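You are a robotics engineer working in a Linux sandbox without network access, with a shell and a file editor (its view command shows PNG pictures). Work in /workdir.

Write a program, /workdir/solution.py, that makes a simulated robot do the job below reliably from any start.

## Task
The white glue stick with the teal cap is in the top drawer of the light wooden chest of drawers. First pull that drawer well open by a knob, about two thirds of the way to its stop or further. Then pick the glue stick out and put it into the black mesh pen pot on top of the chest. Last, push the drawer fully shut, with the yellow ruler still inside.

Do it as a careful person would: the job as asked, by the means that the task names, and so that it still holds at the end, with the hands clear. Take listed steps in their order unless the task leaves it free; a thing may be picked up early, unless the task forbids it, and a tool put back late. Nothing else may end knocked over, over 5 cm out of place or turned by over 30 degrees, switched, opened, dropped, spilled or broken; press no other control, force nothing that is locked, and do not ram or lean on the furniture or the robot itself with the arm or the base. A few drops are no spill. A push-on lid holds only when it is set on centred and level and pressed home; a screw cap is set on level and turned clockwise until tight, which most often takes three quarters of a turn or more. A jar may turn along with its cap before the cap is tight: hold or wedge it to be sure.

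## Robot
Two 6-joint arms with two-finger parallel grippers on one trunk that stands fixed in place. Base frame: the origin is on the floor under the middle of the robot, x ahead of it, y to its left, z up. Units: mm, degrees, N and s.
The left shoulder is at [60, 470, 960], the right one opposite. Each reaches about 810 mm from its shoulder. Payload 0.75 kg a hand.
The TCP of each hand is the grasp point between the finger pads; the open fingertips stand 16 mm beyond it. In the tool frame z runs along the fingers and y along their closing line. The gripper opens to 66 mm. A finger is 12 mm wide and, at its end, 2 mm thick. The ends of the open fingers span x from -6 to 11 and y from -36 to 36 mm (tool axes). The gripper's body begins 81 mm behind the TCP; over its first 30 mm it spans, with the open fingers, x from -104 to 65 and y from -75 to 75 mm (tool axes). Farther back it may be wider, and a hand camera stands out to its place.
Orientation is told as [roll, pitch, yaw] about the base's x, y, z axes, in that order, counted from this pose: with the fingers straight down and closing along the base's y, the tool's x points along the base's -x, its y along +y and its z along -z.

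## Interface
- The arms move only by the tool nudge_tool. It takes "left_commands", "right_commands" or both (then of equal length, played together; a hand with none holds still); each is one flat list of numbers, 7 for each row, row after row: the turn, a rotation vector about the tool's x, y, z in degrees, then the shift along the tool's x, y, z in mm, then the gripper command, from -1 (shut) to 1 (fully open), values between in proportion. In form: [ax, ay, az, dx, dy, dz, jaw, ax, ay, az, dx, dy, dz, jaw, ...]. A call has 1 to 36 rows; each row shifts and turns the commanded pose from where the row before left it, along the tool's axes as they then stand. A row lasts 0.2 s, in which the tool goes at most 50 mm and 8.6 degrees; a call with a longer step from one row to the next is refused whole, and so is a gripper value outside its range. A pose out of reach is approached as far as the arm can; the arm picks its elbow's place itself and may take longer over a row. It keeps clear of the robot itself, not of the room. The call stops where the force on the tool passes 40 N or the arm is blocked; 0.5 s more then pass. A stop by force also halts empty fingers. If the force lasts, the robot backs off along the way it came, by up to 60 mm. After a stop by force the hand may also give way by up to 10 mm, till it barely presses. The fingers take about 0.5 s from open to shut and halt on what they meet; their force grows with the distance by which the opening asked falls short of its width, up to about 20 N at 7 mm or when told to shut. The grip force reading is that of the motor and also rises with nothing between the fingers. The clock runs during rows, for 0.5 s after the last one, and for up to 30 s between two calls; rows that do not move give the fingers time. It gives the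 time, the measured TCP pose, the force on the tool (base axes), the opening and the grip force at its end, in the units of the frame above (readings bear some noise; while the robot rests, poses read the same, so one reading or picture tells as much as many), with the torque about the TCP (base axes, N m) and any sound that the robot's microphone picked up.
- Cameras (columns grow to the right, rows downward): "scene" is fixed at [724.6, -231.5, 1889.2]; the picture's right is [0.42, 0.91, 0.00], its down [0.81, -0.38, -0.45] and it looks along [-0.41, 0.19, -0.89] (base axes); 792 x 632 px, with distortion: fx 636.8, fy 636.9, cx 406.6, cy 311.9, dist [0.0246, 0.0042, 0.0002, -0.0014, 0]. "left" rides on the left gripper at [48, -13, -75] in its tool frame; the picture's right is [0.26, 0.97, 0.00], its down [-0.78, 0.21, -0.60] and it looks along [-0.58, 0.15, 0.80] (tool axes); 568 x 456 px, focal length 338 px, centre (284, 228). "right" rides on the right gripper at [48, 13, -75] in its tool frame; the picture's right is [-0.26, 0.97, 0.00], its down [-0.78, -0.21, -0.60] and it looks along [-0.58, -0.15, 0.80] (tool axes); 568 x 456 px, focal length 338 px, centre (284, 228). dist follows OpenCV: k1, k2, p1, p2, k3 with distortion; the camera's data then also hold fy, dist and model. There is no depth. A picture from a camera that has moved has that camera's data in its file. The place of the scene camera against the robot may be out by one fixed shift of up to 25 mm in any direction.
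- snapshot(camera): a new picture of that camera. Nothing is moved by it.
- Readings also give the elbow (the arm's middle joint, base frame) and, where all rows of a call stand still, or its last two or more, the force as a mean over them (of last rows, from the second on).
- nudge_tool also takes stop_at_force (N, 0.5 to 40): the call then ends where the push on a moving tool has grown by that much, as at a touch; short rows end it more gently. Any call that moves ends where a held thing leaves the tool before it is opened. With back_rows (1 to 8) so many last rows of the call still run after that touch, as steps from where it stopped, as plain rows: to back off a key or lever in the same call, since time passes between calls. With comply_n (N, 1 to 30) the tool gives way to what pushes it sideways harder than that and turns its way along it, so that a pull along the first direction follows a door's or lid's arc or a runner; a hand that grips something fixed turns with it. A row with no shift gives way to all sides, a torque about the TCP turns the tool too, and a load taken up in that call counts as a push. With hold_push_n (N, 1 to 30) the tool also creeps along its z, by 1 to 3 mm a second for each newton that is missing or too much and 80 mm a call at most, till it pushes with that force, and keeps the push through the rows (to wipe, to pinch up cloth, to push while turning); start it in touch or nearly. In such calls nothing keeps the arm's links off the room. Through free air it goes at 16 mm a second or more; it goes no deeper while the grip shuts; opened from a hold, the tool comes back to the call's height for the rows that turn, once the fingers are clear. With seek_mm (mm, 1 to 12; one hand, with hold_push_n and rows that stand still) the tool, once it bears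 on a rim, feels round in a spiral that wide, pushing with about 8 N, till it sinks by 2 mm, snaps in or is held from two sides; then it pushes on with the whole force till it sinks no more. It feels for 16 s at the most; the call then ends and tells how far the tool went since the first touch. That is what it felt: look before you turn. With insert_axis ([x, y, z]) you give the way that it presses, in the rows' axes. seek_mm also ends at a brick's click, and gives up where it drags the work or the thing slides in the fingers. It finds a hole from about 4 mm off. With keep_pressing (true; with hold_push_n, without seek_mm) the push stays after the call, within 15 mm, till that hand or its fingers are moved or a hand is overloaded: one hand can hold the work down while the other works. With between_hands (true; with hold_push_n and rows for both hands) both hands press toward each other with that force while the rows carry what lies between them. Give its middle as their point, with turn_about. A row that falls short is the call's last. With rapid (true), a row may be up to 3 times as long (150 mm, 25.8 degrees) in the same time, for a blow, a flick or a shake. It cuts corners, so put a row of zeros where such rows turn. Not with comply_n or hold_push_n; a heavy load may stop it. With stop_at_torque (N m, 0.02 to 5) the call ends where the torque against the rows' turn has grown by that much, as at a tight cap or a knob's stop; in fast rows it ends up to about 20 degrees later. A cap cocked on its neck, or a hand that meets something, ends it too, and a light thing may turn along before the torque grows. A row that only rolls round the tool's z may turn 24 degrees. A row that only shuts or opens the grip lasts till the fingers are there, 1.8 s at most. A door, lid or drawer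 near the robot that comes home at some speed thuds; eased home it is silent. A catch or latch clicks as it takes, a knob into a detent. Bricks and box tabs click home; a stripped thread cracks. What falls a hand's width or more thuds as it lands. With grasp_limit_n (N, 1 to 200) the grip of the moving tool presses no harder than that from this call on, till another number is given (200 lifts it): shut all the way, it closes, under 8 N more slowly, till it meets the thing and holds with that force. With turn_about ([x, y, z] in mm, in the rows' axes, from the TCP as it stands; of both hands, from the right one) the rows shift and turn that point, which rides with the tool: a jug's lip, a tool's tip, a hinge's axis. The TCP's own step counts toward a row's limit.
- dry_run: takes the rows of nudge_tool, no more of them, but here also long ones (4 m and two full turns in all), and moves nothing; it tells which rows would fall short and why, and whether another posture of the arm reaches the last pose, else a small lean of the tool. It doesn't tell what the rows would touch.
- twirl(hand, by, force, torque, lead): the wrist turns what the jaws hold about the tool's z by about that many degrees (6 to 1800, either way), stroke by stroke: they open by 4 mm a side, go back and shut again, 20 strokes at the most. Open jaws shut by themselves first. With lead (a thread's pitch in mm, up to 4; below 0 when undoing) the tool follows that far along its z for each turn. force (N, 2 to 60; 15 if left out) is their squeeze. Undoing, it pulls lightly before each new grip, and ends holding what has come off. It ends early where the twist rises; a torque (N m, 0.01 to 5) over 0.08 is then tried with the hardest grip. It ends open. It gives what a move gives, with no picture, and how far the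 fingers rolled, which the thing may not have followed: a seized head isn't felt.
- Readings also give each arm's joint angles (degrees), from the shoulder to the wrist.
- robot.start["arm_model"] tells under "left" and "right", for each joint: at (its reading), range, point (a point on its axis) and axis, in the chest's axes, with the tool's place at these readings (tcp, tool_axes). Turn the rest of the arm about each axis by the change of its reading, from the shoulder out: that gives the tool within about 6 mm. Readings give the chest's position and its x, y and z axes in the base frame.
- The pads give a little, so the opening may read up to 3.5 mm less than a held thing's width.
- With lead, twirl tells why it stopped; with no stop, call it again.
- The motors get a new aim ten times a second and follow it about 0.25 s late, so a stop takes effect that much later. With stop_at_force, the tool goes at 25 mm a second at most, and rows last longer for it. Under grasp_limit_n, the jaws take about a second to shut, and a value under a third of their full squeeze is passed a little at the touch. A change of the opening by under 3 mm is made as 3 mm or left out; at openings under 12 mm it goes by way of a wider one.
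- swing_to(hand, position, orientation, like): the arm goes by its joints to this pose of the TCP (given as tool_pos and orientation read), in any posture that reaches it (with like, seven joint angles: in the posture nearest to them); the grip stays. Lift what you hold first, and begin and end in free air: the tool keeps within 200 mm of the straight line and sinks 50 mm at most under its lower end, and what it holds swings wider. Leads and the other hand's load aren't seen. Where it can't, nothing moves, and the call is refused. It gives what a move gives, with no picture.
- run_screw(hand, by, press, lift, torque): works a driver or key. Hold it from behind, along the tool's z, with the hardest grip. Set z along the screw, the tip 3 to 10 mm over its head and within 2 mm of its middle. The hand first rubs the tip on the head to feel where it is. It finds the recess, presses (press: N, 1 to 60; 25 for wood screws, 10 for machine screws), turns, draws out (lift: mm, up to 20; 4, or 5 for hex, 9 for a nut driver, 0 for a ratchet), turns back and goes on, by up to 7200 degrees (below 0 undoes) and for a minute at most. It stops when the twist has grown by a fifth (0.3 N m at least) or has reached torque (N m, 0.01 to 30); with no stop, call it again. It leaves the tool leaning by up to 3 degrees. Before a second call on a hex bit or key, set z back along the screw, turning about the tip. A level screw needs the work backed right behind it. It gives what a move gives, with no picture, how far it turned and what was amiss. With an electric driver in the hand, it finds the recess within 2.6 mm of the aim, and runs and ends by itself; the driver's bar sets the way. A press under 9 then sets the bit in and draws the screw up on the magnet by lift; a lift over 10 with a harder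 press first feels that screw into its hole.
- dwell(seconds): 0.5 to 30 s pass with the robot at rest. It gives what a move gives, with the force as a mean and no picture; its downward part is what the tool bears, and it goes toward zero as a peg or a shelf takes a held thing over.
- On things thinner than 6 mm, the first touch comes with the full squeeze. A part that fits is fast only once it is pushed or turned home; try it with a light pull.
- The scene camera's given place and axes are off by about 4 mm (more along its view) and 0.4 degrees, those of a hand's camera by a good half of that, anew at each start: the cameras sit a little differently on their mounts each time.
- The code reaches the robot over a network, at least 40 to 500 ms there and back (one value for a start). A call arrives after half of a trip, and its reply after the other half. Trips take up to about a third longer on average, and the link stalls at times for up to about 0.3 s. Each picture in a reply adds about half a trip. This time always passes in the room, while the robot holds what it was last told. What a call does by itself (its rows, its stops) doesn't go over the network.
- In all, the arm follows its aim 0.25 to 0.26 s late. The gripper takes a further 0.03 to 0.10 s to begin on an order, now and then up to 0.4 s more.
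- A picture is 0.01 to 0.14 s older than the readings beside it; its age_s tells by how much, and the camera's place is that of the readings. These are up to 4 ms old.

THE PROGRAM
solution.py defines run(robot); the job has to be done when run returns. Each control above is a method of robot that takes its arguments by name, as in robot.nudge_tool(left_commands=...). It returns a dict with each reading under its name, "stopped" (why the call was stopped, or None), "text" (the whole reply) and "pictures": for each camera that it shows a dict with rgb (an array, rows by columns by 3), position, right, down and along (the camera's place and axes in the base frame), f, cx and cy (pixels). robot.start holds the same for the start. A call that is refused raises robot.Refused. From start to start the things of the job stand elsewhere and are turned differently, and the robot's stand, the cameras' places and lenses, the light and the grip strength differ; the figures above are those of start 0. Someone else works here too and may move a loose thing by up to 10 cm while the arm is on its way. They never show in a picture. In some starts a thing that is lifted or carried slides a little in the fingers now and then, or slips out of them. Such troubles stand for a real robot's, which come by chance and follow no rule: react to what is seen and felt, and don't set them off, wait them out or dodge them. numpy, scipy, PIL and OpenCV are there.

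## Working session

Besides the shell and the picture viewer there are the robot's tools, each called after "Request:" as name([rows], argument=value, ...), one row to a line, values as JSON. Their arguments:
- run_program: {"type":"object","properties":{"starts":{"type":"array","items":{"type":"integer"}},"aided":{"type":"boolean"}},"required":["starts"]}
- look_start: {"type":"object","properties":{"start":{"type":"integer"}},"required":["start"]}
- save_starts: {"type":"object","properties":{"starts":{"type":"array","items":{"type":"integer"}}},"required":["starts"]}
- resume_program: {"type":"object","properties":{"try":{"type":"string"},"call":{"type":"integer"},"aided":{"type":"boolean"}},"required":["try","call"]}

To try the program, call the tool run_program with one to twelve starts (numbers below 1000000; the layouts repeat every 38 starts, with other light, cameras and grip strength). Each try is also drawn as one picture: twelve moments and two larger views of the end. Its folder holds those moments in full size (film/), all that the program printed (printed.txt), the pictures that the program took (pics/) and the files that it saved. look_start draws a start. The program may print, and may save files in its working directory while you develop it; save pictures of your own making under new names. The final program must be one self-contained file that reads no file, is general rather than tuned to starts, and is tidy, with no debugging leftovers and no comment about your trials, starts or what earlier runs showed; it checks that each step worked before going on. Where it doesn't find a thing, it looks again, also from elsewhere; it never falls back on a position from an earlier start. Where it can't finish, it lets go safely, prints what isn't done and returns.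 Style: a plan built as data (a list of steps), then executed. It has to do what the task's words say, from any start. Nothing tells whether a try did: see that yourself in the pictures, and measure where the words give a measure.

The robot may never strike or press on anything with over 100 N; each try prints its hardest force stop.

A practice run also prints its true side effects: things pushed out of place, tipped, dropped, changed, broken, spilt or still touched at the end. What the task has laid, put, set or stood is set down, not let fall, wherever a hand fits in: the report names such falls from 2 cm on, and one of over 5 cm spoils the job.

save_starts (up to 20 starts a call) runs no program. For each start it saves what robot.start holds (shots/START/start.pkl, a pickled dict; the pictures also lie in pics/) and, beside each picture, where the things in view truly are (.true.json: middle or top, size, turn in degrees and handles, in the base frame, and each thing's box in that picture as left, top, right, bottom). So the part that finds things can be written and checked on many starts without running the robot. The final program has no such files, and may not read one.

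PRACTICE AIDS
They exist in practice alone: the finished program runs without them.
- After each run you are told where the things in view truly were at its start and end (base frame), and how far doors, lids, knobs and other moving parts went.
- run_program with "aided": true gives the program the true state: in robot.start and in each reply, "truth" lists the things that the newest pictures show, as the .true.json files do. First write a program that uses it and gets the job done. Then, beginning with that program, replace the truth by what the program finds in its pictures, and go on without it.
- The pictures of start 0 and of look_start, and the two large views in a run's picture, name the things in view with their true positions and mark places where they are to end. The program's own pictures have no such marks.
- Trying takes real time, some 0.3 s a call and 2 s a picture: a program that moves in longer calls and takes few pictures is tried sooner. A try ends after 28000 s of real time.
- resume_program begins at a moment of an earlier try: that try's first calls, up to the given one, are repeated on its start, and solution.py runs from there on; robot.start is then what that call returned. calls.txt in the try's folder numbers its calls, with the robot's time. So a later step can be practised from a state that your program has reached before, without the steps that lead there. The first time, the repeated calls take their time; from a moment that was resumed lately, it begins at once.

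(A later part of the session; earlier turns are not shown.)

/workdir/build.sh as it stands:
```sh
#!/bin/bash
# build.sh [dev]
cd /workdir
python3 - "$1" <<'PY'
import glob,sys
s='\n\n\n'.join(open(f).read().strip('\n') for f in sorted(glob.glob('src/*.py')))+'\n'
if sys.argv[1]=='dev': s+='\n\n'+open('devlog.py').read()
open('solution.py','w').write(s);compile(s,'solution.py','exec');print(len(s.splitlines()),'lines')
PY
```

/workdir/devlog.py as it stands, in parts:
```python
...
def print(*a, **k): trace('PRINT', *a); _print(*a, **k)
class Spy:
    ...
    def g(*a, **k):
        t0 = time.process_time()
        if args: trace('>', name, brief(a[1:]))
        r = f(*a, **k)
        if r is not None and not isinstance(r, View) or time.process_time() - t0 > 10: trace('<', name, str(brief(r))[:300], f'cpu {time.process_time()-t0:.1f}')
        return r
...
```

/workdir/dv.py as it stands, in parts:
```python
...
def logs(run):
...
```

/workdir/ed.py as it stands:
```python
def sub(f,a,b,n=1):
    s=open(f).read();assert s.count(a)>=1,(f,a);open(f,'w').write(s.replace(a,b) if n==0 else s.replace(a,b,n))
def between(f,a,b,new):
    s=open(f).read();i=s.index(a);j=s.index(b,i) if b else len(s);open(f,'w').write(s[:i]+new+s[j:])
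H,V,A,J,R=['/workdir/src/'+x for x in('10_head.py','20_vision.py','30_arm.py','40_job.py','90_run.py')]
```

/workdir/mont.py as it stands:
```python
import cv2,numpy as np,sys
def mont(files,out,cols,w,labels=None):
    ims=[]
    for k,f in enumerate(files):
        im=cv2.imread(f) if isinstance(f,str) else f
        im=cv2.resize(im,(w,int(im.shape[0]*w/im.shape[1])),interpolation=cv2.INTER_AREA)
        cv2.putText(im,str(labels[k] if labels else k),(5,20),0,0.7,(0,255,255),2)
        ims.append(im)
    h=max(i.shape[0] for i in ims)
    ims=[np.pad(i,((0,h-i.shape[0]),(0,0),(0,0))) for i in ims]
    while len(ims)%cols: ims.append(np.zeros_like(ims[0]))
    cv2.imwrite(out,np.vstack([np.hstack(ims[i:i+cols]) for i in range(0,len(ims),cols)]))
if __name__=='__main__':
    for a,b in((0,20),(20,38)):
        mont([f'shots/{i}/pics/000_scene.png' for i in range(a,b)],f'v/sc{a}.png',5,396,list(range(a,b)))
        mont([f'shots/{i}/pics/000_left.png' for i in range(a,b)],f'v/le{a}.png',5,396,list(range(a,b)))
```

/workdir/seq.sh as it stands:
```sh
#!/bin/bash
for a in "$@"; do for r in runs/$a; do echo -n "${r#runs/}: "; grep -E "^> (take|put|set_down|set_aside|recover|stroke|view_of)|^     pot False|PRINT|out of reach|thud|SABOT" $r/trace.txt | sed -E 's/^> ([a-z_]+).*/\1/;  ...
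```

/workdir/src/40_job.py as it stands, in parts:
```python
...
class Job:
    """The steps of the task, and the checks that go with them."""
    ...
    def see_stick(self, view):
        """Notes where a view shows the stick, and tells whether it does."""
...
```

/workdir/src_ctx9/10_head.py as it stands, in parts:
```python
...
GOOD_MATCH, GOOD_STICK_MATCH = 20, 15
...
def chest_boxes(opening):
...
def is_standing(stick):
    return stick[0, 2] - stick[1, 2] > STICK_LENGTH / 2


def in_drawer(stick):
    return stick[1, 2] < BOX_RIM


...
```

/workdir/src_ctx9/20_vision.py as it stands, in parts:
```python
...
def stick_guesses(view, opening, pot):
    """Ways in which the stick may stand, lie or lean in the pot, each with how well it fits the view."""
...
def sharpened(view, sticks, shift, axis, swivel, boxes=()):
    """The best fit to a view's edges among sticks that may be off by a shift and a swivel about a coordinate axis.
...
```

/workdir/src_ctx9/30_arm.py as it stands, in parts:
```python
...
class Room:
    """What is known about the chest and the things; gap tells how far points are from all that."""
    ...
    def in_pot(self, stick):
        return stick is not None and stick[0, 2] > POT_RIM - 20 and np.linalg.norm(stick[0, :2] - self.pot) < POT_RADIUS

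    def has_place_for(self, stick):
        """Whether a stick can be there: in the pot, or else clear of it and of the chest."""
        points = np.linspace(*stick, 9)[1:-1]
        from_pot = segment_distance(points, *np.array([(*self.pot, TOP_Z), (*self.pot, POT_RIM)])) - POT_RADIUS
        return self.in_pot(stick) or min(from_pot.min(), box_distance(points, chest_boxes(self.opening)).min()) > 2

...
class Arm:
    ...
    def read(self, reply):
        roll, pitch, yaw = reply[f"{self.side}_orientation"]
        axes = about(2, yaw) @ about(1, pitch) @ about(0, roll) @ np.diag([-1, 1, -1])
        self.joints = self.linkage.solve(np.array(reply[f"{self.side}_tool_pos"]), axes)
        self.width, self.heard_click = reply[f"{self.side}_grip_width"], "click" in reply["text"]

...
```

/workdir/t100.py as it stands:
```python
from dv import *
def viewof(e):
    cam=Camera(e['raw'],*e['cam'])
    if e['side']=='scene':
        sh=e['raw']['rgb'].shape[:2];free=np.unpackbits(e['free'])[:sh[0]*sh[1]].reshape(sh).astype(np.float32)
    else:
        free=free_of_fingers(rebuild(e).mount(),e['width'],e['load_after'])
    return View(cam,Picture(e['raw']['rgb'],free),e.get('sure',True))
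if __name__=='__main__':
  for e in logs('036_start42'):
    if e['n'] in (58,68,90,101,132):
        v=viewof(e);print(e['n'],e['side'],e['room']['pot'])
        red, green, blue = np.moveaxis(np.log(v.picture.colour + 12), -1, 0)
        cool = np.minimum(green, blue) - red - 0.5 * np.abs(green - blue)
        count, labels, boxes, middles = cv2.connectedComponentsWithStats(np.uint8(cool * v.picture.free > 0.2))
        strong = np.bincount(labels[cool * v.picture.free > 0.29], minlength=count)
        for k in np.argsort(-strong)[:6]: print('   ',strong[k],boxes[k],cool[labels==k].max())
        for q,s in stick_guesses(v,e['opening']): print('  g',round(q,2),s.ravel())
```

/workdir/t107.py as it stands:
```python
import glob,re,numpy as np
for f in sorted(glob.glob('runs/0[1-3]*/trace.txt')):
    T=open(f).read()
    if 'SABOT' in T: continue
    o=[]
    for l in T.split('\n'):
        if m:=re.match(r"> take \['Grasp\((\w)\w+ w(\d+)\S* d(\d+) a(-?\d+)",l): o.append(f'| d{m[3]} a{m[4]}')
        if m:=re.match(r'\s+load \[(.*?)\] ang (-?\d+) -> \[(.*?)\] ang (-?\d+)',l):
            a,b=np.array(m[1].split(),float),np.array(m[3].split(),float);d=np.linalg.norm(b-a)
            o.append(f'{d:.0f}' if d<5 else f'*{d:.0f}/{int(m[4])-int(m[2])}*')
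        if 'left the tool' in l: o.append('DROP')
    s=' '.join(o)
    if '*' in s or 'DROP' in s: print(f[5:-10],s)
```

View /workdir/v/a.png

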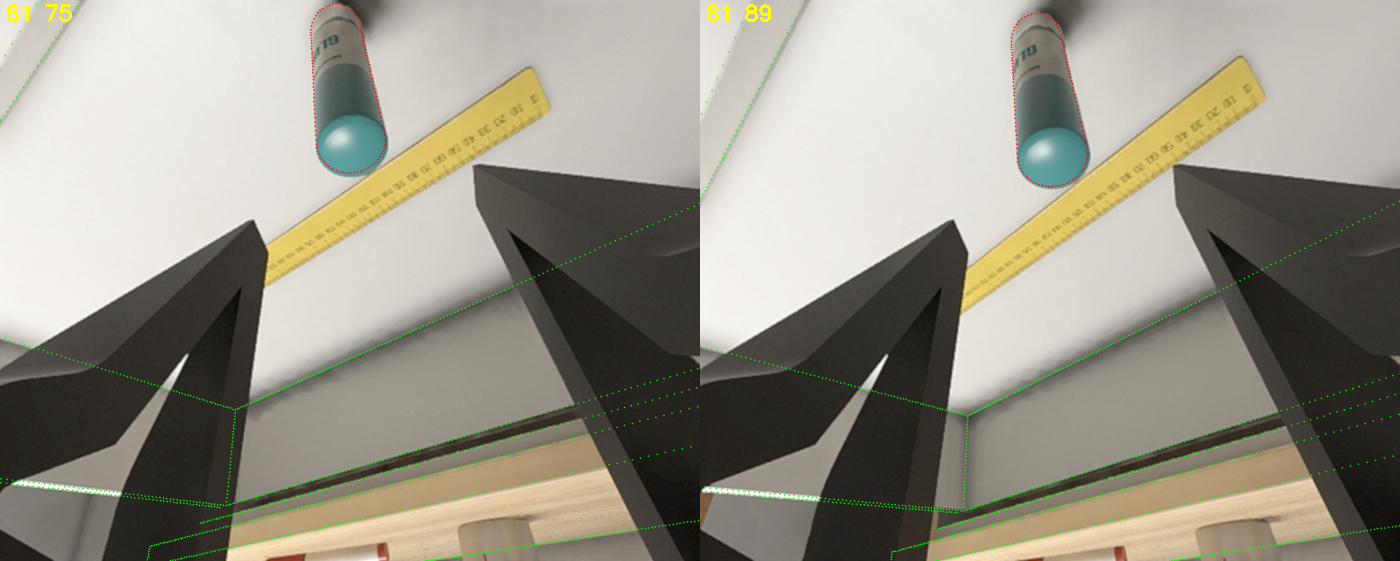

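```bash
cd /workdir && cat > t110.py <<'E'
from t100 import *
for run in sys.argv[1:]:
    run=run.split('/')[-1];L=logs(run);o=run
    for e in L:
        r=e['room']
        if r['pot'] is None or r['holder'] or r['stick'] is None or e['side']=='scene' or not in_drawer(r['stick']): continue
        v=viewof(e);pot=r['pot'];room=Room();room.pot=pot;room.opening=e['opening'];B=chest_boxes(e['opening'])
        G=[(q+.1*is_standing(s),s) for q,s in stick_guesses(v,e['opening'],pot) if room.has_place_for(s) and in_drawer(s)]
        if not G: continue
        so=sharpened(v,[r['stick']],(4,4,4),2,4,B)[0]
        o+=f' |{e["n"]} old {so:.0f}'
        for q,s in sorted(G,key=lambda g:-g[0])[:2]:
            if q>.4: o+=f' {"S" if is_standing(s) else "L"}{q*100:.0f}/{sharpened(v,[s],(5,5,4),2,4,B)[0]:.0f}'
    print(o,flush=True)
E
OMP_NUM_THREADS=1 python3 t110.py runs/039_* runs/037_start5[0-7]
```

```text
039_start53 |54 old 10 S89/9 |58 old 29 S102/29 L66/8 |61 old 32 S103/32 L64/9 |63 old 38 S102/38 L53/5
039_start57 |66 old 12 S89/12 |70 old 29 S99/30 |73 old 36 S95/36 |76 old 36 S96/35
039_start60 |56 old 32 S93/34 L60/16 |60 old 42 S98/42 |62 old 57 S96/55 |64 old 65 S95/65
039_start61 |71 old 31 S87/30 L69/16 |75 old 45 L73/4 S71/43 |80 old -0 S89/40 L58/11 |85 old 31 S89/29 L68/13 |89 old 46 S71/44 L71/3 |91 old 65 S85/64 |93 old 66 S93/63 |113 old 37 S94/37 L60/19 |116 old 52 S97/51 |118 old 65 S97/64 |120 old 73 S96/72 L51/12
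039_start62 |53 old 32 S95/32 L63/15 |57 old 34 S98/34 |59 old 48 S98/48 |61 old 51 S96/51
039_start63 |36 old 35 S94/39 L62/16 |40 old 25 S100/26 L73/3 |43 old 36 S99/35 L60/3 |46 old 55 S96/55 L45/3
039_start64 |30 old 30 S94/30 L67/12 |34 old 39 S98/40 L49/13 |36 old 46 S94/45 |38 old 62 S92/60
039_start65 |56 old 33 S92/33 L63/14 |60 old 33 S90/33 L71/11 |62 old 42 S97/42 L61/2 |66 old 45 S98/45 L46/5
039_start66 |42 old 23 S101/24 L62/8 |46 old 47 S93/45 |49 old 55 S92/54 |51 old 61 S90/60
039_start67 |31 old 34 S94/33 L65/17 |35 old 39 S95/39 |38 old 52 S93/49 |40 old 63 S90/62
039_start68 |57 old 37 S94/35 L61/13 |61 old 52 S89/51 L45/18 |63 old 67 S94/66 |65 old 73 S95/72 S42/7
039_start69 |37 old 20 S91/21 L67/4 |41 old 40 S100/39 |43 old 50 S97/48 |45 old 59 S92/56
037_start50 |40 old 9 S86/9 |45 old 28 S96/28 |47 old 35 S102/34 L48/4 |50 old 41 S101/41 L50/8
037_start51 |32 old 32 S97/32 L64/15 |35 old 39 S98/41 |37 old 56 S99/54 |40 old 59 S95/58
037_start52 |31 old 28 S91/28 L69/10 |35 old 29 S91/30 L72/5 |38 old 37 S95/37 L65/2 |40 old 42 S99/42 L52/0
037_start53 |55 old 8 S89/7 L72/4 |59 old 35 S101/35 L64/8 |61 old 43 S99/42 L45/12 |67 old 53 S96/52 L41/4 |96 old 37 S95/39 L63/13 |100 old 38 S99/36 |102 old 53 S97/53 |104 old 58 S94/58
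037_start54 |57 old 34 S93/35 L65/13 |61 old 24 S101/25 L74/4 |63 old 37 S101/36 L66/4 |65 old 56 S92/55 L50/5
037_start55 |60 old 34 S95/34 L62/18 |64 old 42 S96/42 |66 old 52 S90/51 |68 old 60 S91/60
037_start56 |35 old 37 S97/37 L59/4 |39 old 33 S101/33 |41 old 50 S98/49 |43 old 66 S96/65
037_start57 |56 old 11 S89/11 |59 old 31 S101/32 |62 old 39 S95/39 |65 old 37 S95/36 |78 old -2 S62/3 |85 old 0 L68/6 S55/-0 |91 old 6 |98 old 5 L57/2 S54/2 |105 old 13 L73/22 S61/1 |112 old 15 S61/1 |120 old 2 L68/4 S55/-0
```

```bash
cd /workdir && python3 - <<'E'
from ed import *
between(J,"    def see_stick(self, view):","    # Finding things.",'''    def see_stick(self, view):
        """Notes where a view shows the stick, and tells whether it does. Its cap's colour and its edges both count."""
        room, found = self.room, []
        for cover, stick in stick_guesses(view, room.opening, room.pot):
            cover += 0.1 * is_standing(stick)
            if cover > 0.4 and room.has_place_for(stick) and (in_drawer(stick) or self.picked_at is not None):
                score, stick = sharpened(view, [stick], (5, 5, 4), 2, 4, chest_boxes(room.opening))
                if cover > 0.6 or score > 2 * GOOD_STICK_MATCH:
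                    found.append((100 * cover + max(score, 0), stick))
        if found:
            room.stick = max(found, key=lambda guess: guess[0])[1]
        return bool(found)

''')
E
cat dv.py | head -40
cat > t111.py <<'E'
from t100 import *
import types,time
old={};exec(''.join(open(f).read()+'\n\n' for f in sorted(glob.glob('/workdir/src_ctx9/[1-8]*.py'))),old)
for run in sys.argv[1:]:
    run=run.split('/')[-1];L=logs(run);o=run;picked=None;n=0;T=0
    for e in L:
        r=e['room']
        if r['holder']: picked=1
        if r['pot'] is None or r['holder'] or (e['opening']<100 and not picked): continue
        v=viewof(e);res=[]
        for f in (old['Job'].see_stick,Job.see_stick):
            room=Room();room.pot=r['pot'];room.opening=e['opening']
            t0=time.time();f(types.SimpleNamespace(room=room,picked_at=picked),v);res.append(room.stick)
        T=max(T,time.time()-t0)
        a,b=res;n+=1
        d=lambda s:None if s is None else ('P' if room.in_pot(s) else 'S' if is_standing(s) else 'L')+str(s[0].round())
        if (a is None)!=(b is None) or a is not None and np.abs(a-b).max()>3 and not(room.in_pot(a) and room.in_pot(b)): o+=f' | {e["n"]}{e["side"][0]} {d(a)} > {d(b)}'
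    print(o,n,round(T,1),flush=True)
E
(OMP_NUM_THREADS=1 python3 t111.py runs/039_* > o1.txt 2>&1 &  OMP_NUM_THREADS=1 python3 t111.py runs/037_* > o2.txt 2>&1; wait); cat o1.txt o2.txt
```

```text
import sys,time,glob,pickle
from lib import *
from mont import mont
exec(''.join(open(f).read()+'\n\n' for f in sorted(glob.glob('/workdir/src/[1-8]*.py'))))
np.set_printoptions(suppress=True,linewidth=220,precision=1)
class Fake:
    def __init__(s,start): s.start=start
def setup(start,th):
    o,u,v=frame(th);room=Room();room.origin=o;room.axes=np.column_stack([u,v,[0,0,1]])
    arms=[Arm(Fake(start),s,room) for s in('left','right')];arms[0].other=arms[1];arms[1].other=arms[0]
    return room,arms
def logs(run):
    L=pickle.load(open(f'/workdir/runs/{run}/log.pkl','rb'))
    files={s:sorted(glob.glob(f'/workdir/runs/{run}/pics/*_{s}.png')) for s in('left','right','scene')}
    files['scene']=files['scene'][1:]
    for e in L:
        if e['side'] in files:
            f=files[e['side']].pop(0)[:-4];e['file']=f;e.setdefault('n',-1);e['run']=run
            if run[:3]=='007':
                j=json.load(open(f+'.json'));e['raw']=dict(e['raw'],**{k:np.array(j[k]) for k in ('position','right','down','along')})
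            e['raw']['rgb']=cv2.imread(f+'.png')[...,::-1].copy()
    return L
def rebuild(e):
    room=Room();room.__dict__.update({k:v for k,v in e['room'].items() if not isinstance(v,dict)})
    a=Arm.__new__(Arm);a.side=e['side'];a.room=room;a.linkage=Linkage(a.side);a.belief=Belief(*e['belief']);a.width=e['width'];a.load=e['load'];a.joints=e['joints'];a.joints_at_look=e['at_look']
    a.home=a.HOME;a.troubles=[];a.told_mount=Camera(e['raw'],*e['told']);a.mount_change=e['mount'];a.mount_score=1000
    return a
def truth(e,name):
    for t in e['truth']:
        if t['name']==name: return t
def gam(rgb,g=.7): return (255*(rgb/255)**g).astype(np.uint8)
039_start53 20 2.8
039_start57 16 3.4
039_start60 19 3.3
039_start61 | 75r L[173. -15. 742.] > S[207. -59. 830.] 35 3.4
039_start62 16 3.2
039_start63 15 3.2
039_start64 12 3.6
039_start65 18 3.6
039_start66 14 3.2
039_start67 12 2.5
039_start68 18 3.7
039_start69 15 3.6
037_start42 12 3.3
037_start44 12 3.4
037_start50 12 3.4
037_start51 12 3.1
037_start52 12 3.4
037_start53 27 2.2
037_start54 19 3.4
037_start55 19 3.5
037_start56 12 3.5
037_start57 28 2.5
037_start58 12 3.2
037_start59 15 3.5
```

```bash
cd /workdir && ./build.sh dev
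```

```text
1874 lines
```

Request:
run_program(starts=[70,71,72,73,74,75,76,77,78,79,80,81])

```text
start 70: the program ran to its end; ended at 261 s after 91 calls; force stops 2, the hardest at 40 N; side effects: none; picture: runs/040_start70/film.png
truly, at the start (base frame, mm): top chest drawer middle [924.0, 146.0, 767.0], slid to 0.0 (shut 0.0, open 343.0); pen pot middle [709.0, 243.0, 949.0], turned 15.0 degrees
truly, at the end (base frame, mm): top chest drawer middle [924.0, 146.0, 767.0], slid to -0.0 (shut 0.0, open 343.0); glue stick middle [721.0, 242.0, 952.0], turned 162.0 degrees; pen pot middle [709.0, 243.0, 949.0], turned 15.0 degrees
truly, parts that move: top chest drawer slides from 0 (shut) to 343 (open) mm: 0 at the start, 0 to 275.3 on the way, -0 at the end; desk fan speed dial turns from 0 (shut) to 120 (open) degrees: 0 at the start, 0 to 0 on the way, 0 at the end; dial turns from 0 (shut) to 355 (open) degrees: 0 at the start, 0 to 0 on the way, 0 at the end; second chest drawer slides from 0 (shut) to 343 (open) mm: 0 at the start, 0 to 0 on the way, 0 at the end; desk fan vanes turns from 0 (shut) to 180 (open) degrees: 0 at the start, 0 to 0 on the way, 0 at the end
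Done.

start 71: the program ran to its end; ended at 276 s after 93 calls; force stops 3, the hardest at 40 N; side effects: none; picture: runs/040_start71/film.png
truly, at the start (base frame, mm): top chest drawer middle [853.0, 146.0, 767.0], slid to 0.0 (shut 0.0, open 343.0); pen pot middle [588.0, 243.0, 949.0], turned -40.0 degrees
truly, at the end (base frame, mm): top chest drawer middle [853.0, 146.0, 767.0], slid to -0.0 (shut 0.0, open 343.0); glue stick middle [595.0, 238.0, 952.0], turned -164.0 degrees; pen pot middle [588.0, 243.0, 949.0], turned -40.0 degrees
truly, parts that move: top chest drawer slides from 0 (shut) to 343 (open) mm: 0 at the start, 0 to 260.7 on the way, -0 at the end; desk fan speed dial turns from 0 (shut) to 120 (open) degrees: 0 at the start, 0 to 0 on the way, 0 at the end; desk fan vanes turns from 0 (shut) to 180 (open) degrees: 0 at the start, 0 to 0 on the way, 0 at the end; dial turns from 0 (shut) to 355 (open) degrees: 0 at the start, 0 to 0 on the way, 0 at the end; second chest drawer slides from 0 (shut) to 343 (open) mm: 0 at the start, 0 to 0 on the way, 0 at the end
Done.

start 72: the program ran to its end; ended at 229 s after 96 calls; force stops 2, the hardest at 40 N; side effects: none; picture: runs/040_start72/film.png
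truly, at the start (base frame, mm): top chest drawer middle [782.0, 146.0, 767.0], slid to 0.0 (shut 0.0, open 343.0); pen pot middle [658.0, 91.0, 949.0], turned -43.0 degrees
truly, at the end (base frame, mm): top chest drawer middle [782.0, 146.0, 767.0], slid to -0.0 (shut 0.0, open 343.0); glue stick middle [664.0, 86.0, 952.0], turned 153.0 degrees; pen pot middle [657.0, 92.0, 949.0], turned -42.0 degrees; desk fan vanes middle [666.0, 340.0, 1165.0], turned to 0.0 degrees (shut 0.0, open 180.0); desk fan middle [695.0, 370.0, 1099.0], turned -45.0 degrees; desk fan speed dial middle [645.0, 320.0, 947.0], turned to 0.0 degrees (shut 0.0, open 120.0)
truly, parts that move: top chest drawer slides from 0 (shut) to 343 (open) mm: 0 at the start, 0 to 272.4 on the way, -0 at the end; desk fan speed dial turns from 0 (shut) to 120 (open) degrees: 0 at the start, 0 to 0 on the way, 0 at the end; dial turns from 0 (shut) to 355 (open) degrees: 0 at the start, 0 to 0 on the way, 0 at the end; desk fan vanes turns from 0 (shut) to 180 (open) degrees: 0 at the start, 0 to 0 on the way, 0 at the end; second chest drawer slides from 0 (shut) to 343 (open) mm: 0 at the start, 0 to 0 on the way, 0 at the end
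Done.

start 73: the program ran to its end; ended at 226 s after 81 calls; force stops 0; side effects: none; picture: runs/040_start73/film.png
truly, at the start (base frame, mm): top chest drawer middle [853.0, 217.0, 767.0], slid to 0.0 (shut 0.0, open 343.0); pen pot middle [699.0, 216.0, 949.0], turned -161.0 degrees; desk fan vanes middle [736.0, 411.0, 1165.0], turned to 0.0 degrees (shut 0.0, open 180.0)
truly, at the end (base frame, mm): top chest drawer middle [853.0, 217.0, 767.0], slid to -0.0 (shut 0.0, open 343.0); glue stick middle [712.0, 206.0, 952.0], turned -140.0 degrees; pen pot middle [699.0, 216.0, 949.0], turned -161.0 degrees; desk fan vanes middle [736.0, 411.0, 1165.0], turned to 0.0 degrees (shut 0.0, open 180.0)
truly, parts that move: top chest drawer slides from 0 (shut) to 343 (open) mm: 0 at the start, 0 to 275.1 on the way, -0 at the end; desk fan vanes turns from 0 (shut) to 180 (open) degrees: 0 at the start, 0 to 0 on the way, 0 at the end; desk fan speed dial turns from 0 (shut) to 120 (open) degrees: 0 at the start, 0 to 0 on the way, 0 at the end; dial turns from 0 (shut) to 355 (open) degrees: 0 at the start, 0 to 0 on the way, 0 at the end; second chest drawer slides from 0 (shut) to 343 (open) mm: 0 at the start, 0 to 0 on the way, 0 at the end
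Done.

start 74: the program ran to its end; ended at 453 s after 163 calls; force stops 1, the hardest at 40 N; side effects: none; picture: runs/040_start74/film.png
truly, at the start (base frame, mm): top chest drawer middle [782.0, 75.0, 767.0], slid to 0.0 (shut 0.0, open 343.0); pen pot middle [591.0, 113.0, 949.0], turned -10.0 degrees; desk fan plug middle [599.0, 670.0, 1000.0], turned -45.0 degrees; desk fan vanes middle [666.0, 270.0, 1165.0], turned to 0.0 degrees (shut 0.0, open 180.0); desk fan cord middle [642.0, 521.0, 909.0]
truly, at the end (base frame, mm): top chest drawer middle [782.0, 75.0, 767.0], slid to -0.0 (shut 0.0, open 343.0); glue stick middle [670.0, 84.0, 952.0], turned -35.0 degrees; pen pot middle [659.0, 86.0, 949.0], turned -10.0 degrees; desk fan vanes middle [666.0, 270.0, 1165.0], turned to 0.0 degrees (shut 0.0, open 180.0); desk fan cord middle [642.0, 521.0, 909.0]
truly, parts that move: top chest drawer slides from 0 (shut) to 343 (open) mm: 0 at the start, 0 to 327.3 on the way, -0 at the end; desk fan vanes turns from 0 (shut) to 180 (open) degrees: 0 at the start, 0 to 0 on the way, 0 at the end; desk fan speed dial turns from 0 (shut) to 120 (open) degrees: 0 at the start, 0 to 0 on the way, 0 at the end; dial turns from 0 (shut) to 355 (open) degrees: 0 at the start, 0 to 0 on the way, 0 at the end; second chest drawer slides from 0 (shut) to 343 (open) mm: 0 at the start, 0 to 0 on the way, 0 at the end
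Done.

start 75: the program ran to its end; ended at 320 s after 134 calls; force stops 3, the hardest at 40 N; side effects: none; picture: runs/040_start75/film.png
truly, at the start (base frame, mm): top chest drawer middle [818.0, 110.0, 767.0], slid to 0.0 (shut 0.0, open 343.0); pen pot middle [608.0, 199.0, 949.0], turned -127.0 degrees; desk fan vanes middle [701.0, 305.0, 1165.0], turned to 0.0 degrees (shut 0.0, open 180.0)
truly, at the end (base frame, mm): top chest drawer middle [818.0, 110.0, 767.0], slid to -0.0 (shut 0.0, open 343.0); glue stick middle [613.0, 195.0, 952.0], turned -51.0 degrees; pen pot middle [608.0, 199.0, 949.0], turned -127.0 degrees; desk fan vanes middle [701.0, 305.0, 1165.0], turned to 0.0 degrees (shut 0.0, open 180.0)
truly, parts that move: top chest drawer slides from 0 (shut) to 343 (open) mm: 0 at the start, 0 to 273.8 on the way, -0 at the end; desk fan vanes turns from 0 (shut) to 180 (open) degrees: 0 at the start, 0 to 0 on the way, 0 at the end; desk fan speed dial turns from 0 (shut) to 120 (open) degrees: 0 at the start, 0 to 0 on the way, 0 at the end; dial turns from 0 (shut) to 355 (open) degrees: 0 at the start, 0 to 0 on the way, 0 at the end; second chest drawer slides from 0 (shut) to 343 (open) mm: 0 at the start, 0 to 0 on the way, 0 at the end
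Done.

start 76: the program ran to its end; ended at 334 s after 128 calls; force stops 3, the hardest at 40 N; side effects: none; picture: runs/040_start76/film.png
truly, at the start (base frame, mm): top chest drawer middle [818.0, 110.0, 767.0], slid to 0.0 (shut 0.0, open 343.0); pen pot middle [550.0, 218.0, 949.0], turned -105.0 degrees
truly, at the end (base frame, mm): top chest drawer middle [818.0, 110.0, 767.0], slid to -0.0 (shut 0.0, open 343.0); glue stick middle [555.0, 217.0, 952.0], turned -14.0 degrees; pen pot middle [550.0, 218.0, 949.0], turned -105.0 degrees; desk fan vanes middle [701.0, 305.0, 1165.0], turned to 0.0 degrees (shut 0.0, open 180.0)
truly, parts that move: top chest drawer slides from 0 (shut) to 343 (open) mm: 0 at the start, 0 to 275.5 on the way, -0 at the end; desk fan speed dial turns from 0 (shut) to 120 (open) degrees: 0 at the start, 0 to 0 on the way, 0 at the end; dial turns from 0 (shut) to 355 (open) degrees: 0 at the start, 0 to 0 on the way, 0 at the end; second chest drawer slides from 0 (shut) to 343 (open) mm: 0 at the start, 0 to 0 on the way, 0 at the end; desk fan vanes turns from 0 (shut) to 180 (open) degrees: 0 at the start, 0 to 0 on the way, 0 at the end
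Done.

start 77: the program ran to its end; ended at 348 s after 144 calls; force stops 1, the hardest at 40 N; side effects: none; picture: runs/040_start77/film.png
truly, at the start (base frame, mm): top chest drawer middle [711.0, 146.0, 767.0], slid to 0.0 (shut 0.0, open 343.0); pen pot middle [604.0, 103.0, 949.0], turned -83.0 degrees; desk fan vanes middle [595.0, 340.0, 1165.0], turned to 0.0 degrees (shut 0.0, open 180.0); desk fan speed dial middle [575.0, 320.0, 947.0], turned to 0.0 degrees (shut 0.0, open 120.0); desk fan middle [624.0, 370.0, 1099.0], turned -45.0 degrees
truly, at the end (base frame, mm): top chest drawer middle [711.0, 146.0, 767.0], slid to -0.0 (shut 0.0, open 343.0); glue stick middle [588.0, 101.0, 952.0], turned 102.0 degrees; pen pot middle [603.0, 103.0, 949.0], turned -83.0 degrees; desk fan vanes middle [595.0, 340.0, 1165.0], turned to 0.0 degrees (shut 0.0, open 180.0); desk fan speed dial middle [575.0, 320.0, 947.0], turned to 0.0 degrees (shut 0.0, open 120.0); desk fan middle [624.0, 370.0, 1099.0], turned -45.0 degrees
truly, parts that move: top chest drawer slides from 0 (shut) to 343 (open) mm: 0 at the start, 0 to 227.5 on the way, -0 at the end; desk fan vanes turns from 0 (shut) to 180 (open) degrees: 0 at the start, 0 to 0 on the way, 0 at the end; desk fan speed dial turns from 0 (shut) to 120 (open) degrees: 0 at the start, 0 to 0 on the way, 0 at the end; dial turns from 0 (shut) to 355 (open) degrees: 0 at the start, 0 to 0 on the way, 0 at the end; second chest drawer slides from 0 (shut) to 343 (open) mm: 0 at the start, 0 to 0 on the way, 0 at the end
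Done.

start 78: the program ran to its end; ended at 251 s after 87 calls; force stops 2, the hardest at 46 N; side effects: none; picture: runs/040_start78/film.png
truly, at the start (base frame, mm): top chest drawer middle [711.0, 75.0, 767.0], slid to 0.0 (shut 0.0, open 343.0); pen pot middle [471.0, 174.0, 949.0], turned -30.0 degrees; desk fan plug middle [528.0, 670.0, 1000.0], turned -45.0 degrees; desk fan vanes middle [595.0, 270.0, 1165.0], turned to 0.0 degrees (shut 0.0, open 180.0); desk fan cord middle [571.0, 521.0, 909.0]; desk fan middle [624.0, 299.0, 1099.0], turned -45.0 degrees; desk fan speed dial middle [575.0, 249.0, 947.0], turned to 0.0 degrees (shut 0.0, open 120.0)
truly, at the end (base frame, mm): top chest drawer middle [711.0, 75.0, 767.0], slid to -0.0 (shut 0.0, open 343.0); glue stick middle [475.0, 172.0, 952.0], turned 105.0 degrees; pen pot middle [471.0, 174.0, 949.0], turned -30.0 degrees; desk fan vanes middle [595.0, 270.0, 1165.0], turned to 0.0 degrees (shut 0.0, open 180.0); desk fan cord middle [571.0, 521.0, 909.0]; desk fan middle [624.0, 299.0, 1099.0], turned -45.0 degrees; desk fan speed dial middle [575.0, 249.0, 947.0], turned to 0.0 degrees (shut 0.0, open 120.0)
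truly, parts that move: top chest drawer slides from 0 (shut) to 343 (open) mm: 0 at the start, 0 to 227.4 on the way, -0 at the end; desk fan vanes turns from 0 (shut) to 180 (open) degrees: 0 at the start, 0 to 0 on the way, 0 at the end; desk fan speed dial turns from 0 (shut) to 120 (open) degrees: 0 at the start, 0 to 0 on the way, 0 at the end; dial turns from 0 (shut) to 355 (open) degrees: 0 at the start, 0 to 0 on the way, 0 at the end; second chest drawer slides from 0 (shut) to 343 (open) mm: 0 at the start, 0 to 0 on the way, 0 at the end
Done.

start 79: the program ran to its end; ended at 514 s after 190 calls; force stops 2, the hardest at 40 N; side effects: none; picture: runs/040_start79/film.png
truly, at the start (base frame, mm): top chest drawer middle [853.0, 75.0, 767.0], slid to 0.0 (shut 0.0, open 343.0); pen pot middle [641.0, 128.0, 949.0], turned 79.0 degrees
truly, at the end (base frame, mm): top chest drawer middle [853.0, 75.0, 767.0], slid to 0.0 (shut 0.0, open 343.0); glue stick middle [642.0, 126.0, 952.0], turned -97.0 degrees; pen pot middle [641.0, 128.0, 949.0], turned 79.0 degrees
truly, parts that move: top chest drawer slides from 0 (shut) to 343 (open) mm: 0 at the start, 0 to 343 on the way, 0 at the end; desk fan speed dial turns from 0 (shut) to 120 (open) degrees: 0 at the start, 0 to 0 on the way, 0 at the end; desk fan vanes turns from 0 (shut) to 180 (open) degrees: 0 at the start, 0 to 0 on the way, 0 at the end; dial turns from 0 (shut) to 355 (open) degrees: 0 at the start, 0 to 0 on the way, 0 at the end; second chest drawer slides from 0 (shut) to 343 (open) mm: 0 at the start, 0 to 0 on the way, 0 at the end
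Done.

start 80: the program ran to its end; ended at 238 s after 90 calls; force stops 0; side effects: none; picture: runs/040_start80/film.png
truly, at the start (base frame, mm): top chest drawer middle [853.0, 217.0, 767.0], slid to 0.0 (shut 0.0, open 343.0); pen pot middle [710.0, 235.0, 949.0], turned 105.0 degrees
truly, at the end (base frame, mm): top chest drawer middle [853.0, 217.0, 767.0], slid to -0.0 (shut 0.0, open 343.0); glue stick middle [719.0, 226.0, 952.0], turned -155.0 degrees; pen pot middle [710.0, 235.0, 949.0], turned 105.0 degrees; desk fan vanes middle [736.0, 411.0, 1165.0], turned to 0.0 degrees (shut 0.0, open 180.0)
truly, parts that move: top chest drawer slides from 0 (shut) to 343 (open) mm: 0 at the start, 0 to 278.6 on the way, -0 at the end; desk fan speed dial turns from 0 (shut) to 120 (open) degrees: 0 at the start, 0 to 0 on the way, 0 at the end; desk fan vanes turns from 0 (shut) to 180 (open) degrees: 0 at the start, 0 to 0 on the way, 0 at the end; dial turns from 0 (shut) to 355 (open) degrees: 0 at the start, 0 to 0 on the way, 0 at the end; second chest drawer slides from 0 (shut) to 343 (open) mm: 0 at the start, 0 to 0 on the way, 0 at the end
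Done.

start 81: the program ran to its end; ended at 261 s after 106 calls; force stops 4, the hardest at 40 N; side effects: none; picture: runs/040_start81/film.png
truly, at the start (base frame, mm): top chest drawer middle [853.0, 217.0, 767.0], slid to 0.0 (shut 0.0, open 343.0); pen pot middle [597.0, 339.0, 949.0], turned 162.0 degrees
truly, at the end (base frame, mm): top chest drawer middle [853.0, 217.0, 767.0], slid to -0.0 (shut 0.0, open 343.0); glue stick middle [598.0, 340.0, 952.0], turned 122.0 degrees; pen pot middle [597.0, 339.0, 949.0], turned 162.0 degrees; desk fan vanes middle [736.0, 411.0, 1165.0], turned to 0.0 degrees (shut 0.0, open 180.0)
truly, parts that move: top chest drawer slides from 0 (shut) to 343 (open) mm: 0 at the start, 0 to 280.5 on the way, -0 at the end; desk fan speed dial turns from 0 (shut) to 120 (open) degrees: 0 at the start, 0 to 0 on the way, 0 at the end; dial turns from 0 (shut) to 355 (open) degrees: 0 at the start, 0 to 0 on the way, 0 at the end; second chest drawer slides from 0 (shut) to 343 (open) mm: 0 at the start, 0 to 0 on the way, 0 at the end; desk fan vanes turns from 0 (shut) to 180 (open) degrees: 0 at the start, 0 to 0 on the way, 0 at the end
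Done.
```

```bash
cd /workdir && ./seq.sh '040_*' && python3 t107.py 2>/dev/null | tail -3; grep -B6 -A3 "4[5-9] N\|4[5-9]\.[0-9] N" runs/040_start78/trace.txt | cut -c1-200 | head -30
```

```text
040_start70: stroke take view_of put set_down stroke [Done.] 
040_start71: stroke take view_of put set_down stroke [Done.] 
040_start72: stroke take view_of put set_down stroke [Done.] 
040_start73: stroke take view_of put set_down stroke [Done.] 
040_start74: stroke stroke take view_of put set_aside set_down take view_of put set_down stroke stroke [Done.] 
040_start75: stroke stroke take view_of put set_down stroke stroke [Done.] 
040_start76: stroke stroke take view_of put set_down stroke stroke [Done.] 
040_start77: stroke stroke view_of view_of view_of view_of take view_of put set_down stroke stroke [Done.] 
040_start78: stroke take view_of put set_down stroke [Done.] 
040_start79: stroke stroke stroke take view_of put set_aside set_down take view_of put set_down stroke stroke [Done.] 
040_start80: stroke take view_of put set_down stroke [Done.] 
040_start81: stroke stroke take view_of put set_down stroke [Done.] 
037_start57 | d13 a40 1 DROP | d13 a35 | d13 a25 | d13 a25
038_start48 | d28 a-45 1 *23/2* 3
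039_start53 | d23 a25 1 0 *7/2*
  #75 r 9 at [ 133.3 -201.5  786. ] lag [-5.2  7.7 -2.4] q [ 49  44 106 135  40 -99] off [-0.6  0.6 -0.8  1.  -0.5 -0.7] F [26  0 12] w 30.5 27 T 225.4
  #76 r 9 at [  81.8 -201.8  786.1] lag [-3.7  7.5 -2.6] q [ 48  50  92 127  35 -88] off [-0.5  0.5 -0.4  1.3 -0.5 -1.1] F [27  1 13] w 30.5 27 T 227.9
  #77 r 9 at [  32.1 -202.2  786. ] lag [-4.   7.4 -2.5] q [ 48  56  76 115  30 -75] off [-0.5  0.6 -0.7  0.5 -0.6 -0.2] F [27  3 13] w 30.5 27 T 230.4
  #78 r 5 at [  20.1 -202.5  786.1] lag [-3.9  7.4 -2.6] q [ 48  58  72 111  29 -70] off [-0.5  0.6 -0.7  0.8 -0.6 -0.5] F [31  1 13] w 30.5 27 T 232.2
  #79 r 4 at [  11.6 -202.5  786. ] lag [-3.3  7.3 -2.5] q [ 48  60  69 108  29 -67] off [-0.4  0.5 -0.5  0.9 -0.7 -0.6] F [31  2 13] w 30.5 27 T 233.6
  #80 r 4 at [   3.6 -202.6  785.8] lag [-3.3  7.4 -2.3] q [ 48  61  66 105  28 -63] off [-0.4  0.5 -0.5  0.6 -0.7 -0.4] F [29  2 13] w 30.5 27 T 235.2
   STOPPED stopped in row 4 (right hand): the force on the tool passed its limit at 46 N (the readings are from after the
   SOUND heard: click
  #81 r 4 at [  -1.  -202.8  785.8] lag [0. 0. 0.] q [ 48  62  63 101  28 -60] off [0. 0. 0. 0. 0. 0.] F [-2  2  2] w 30.5 27 T 236.7
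< drag True cpu 0.0
```

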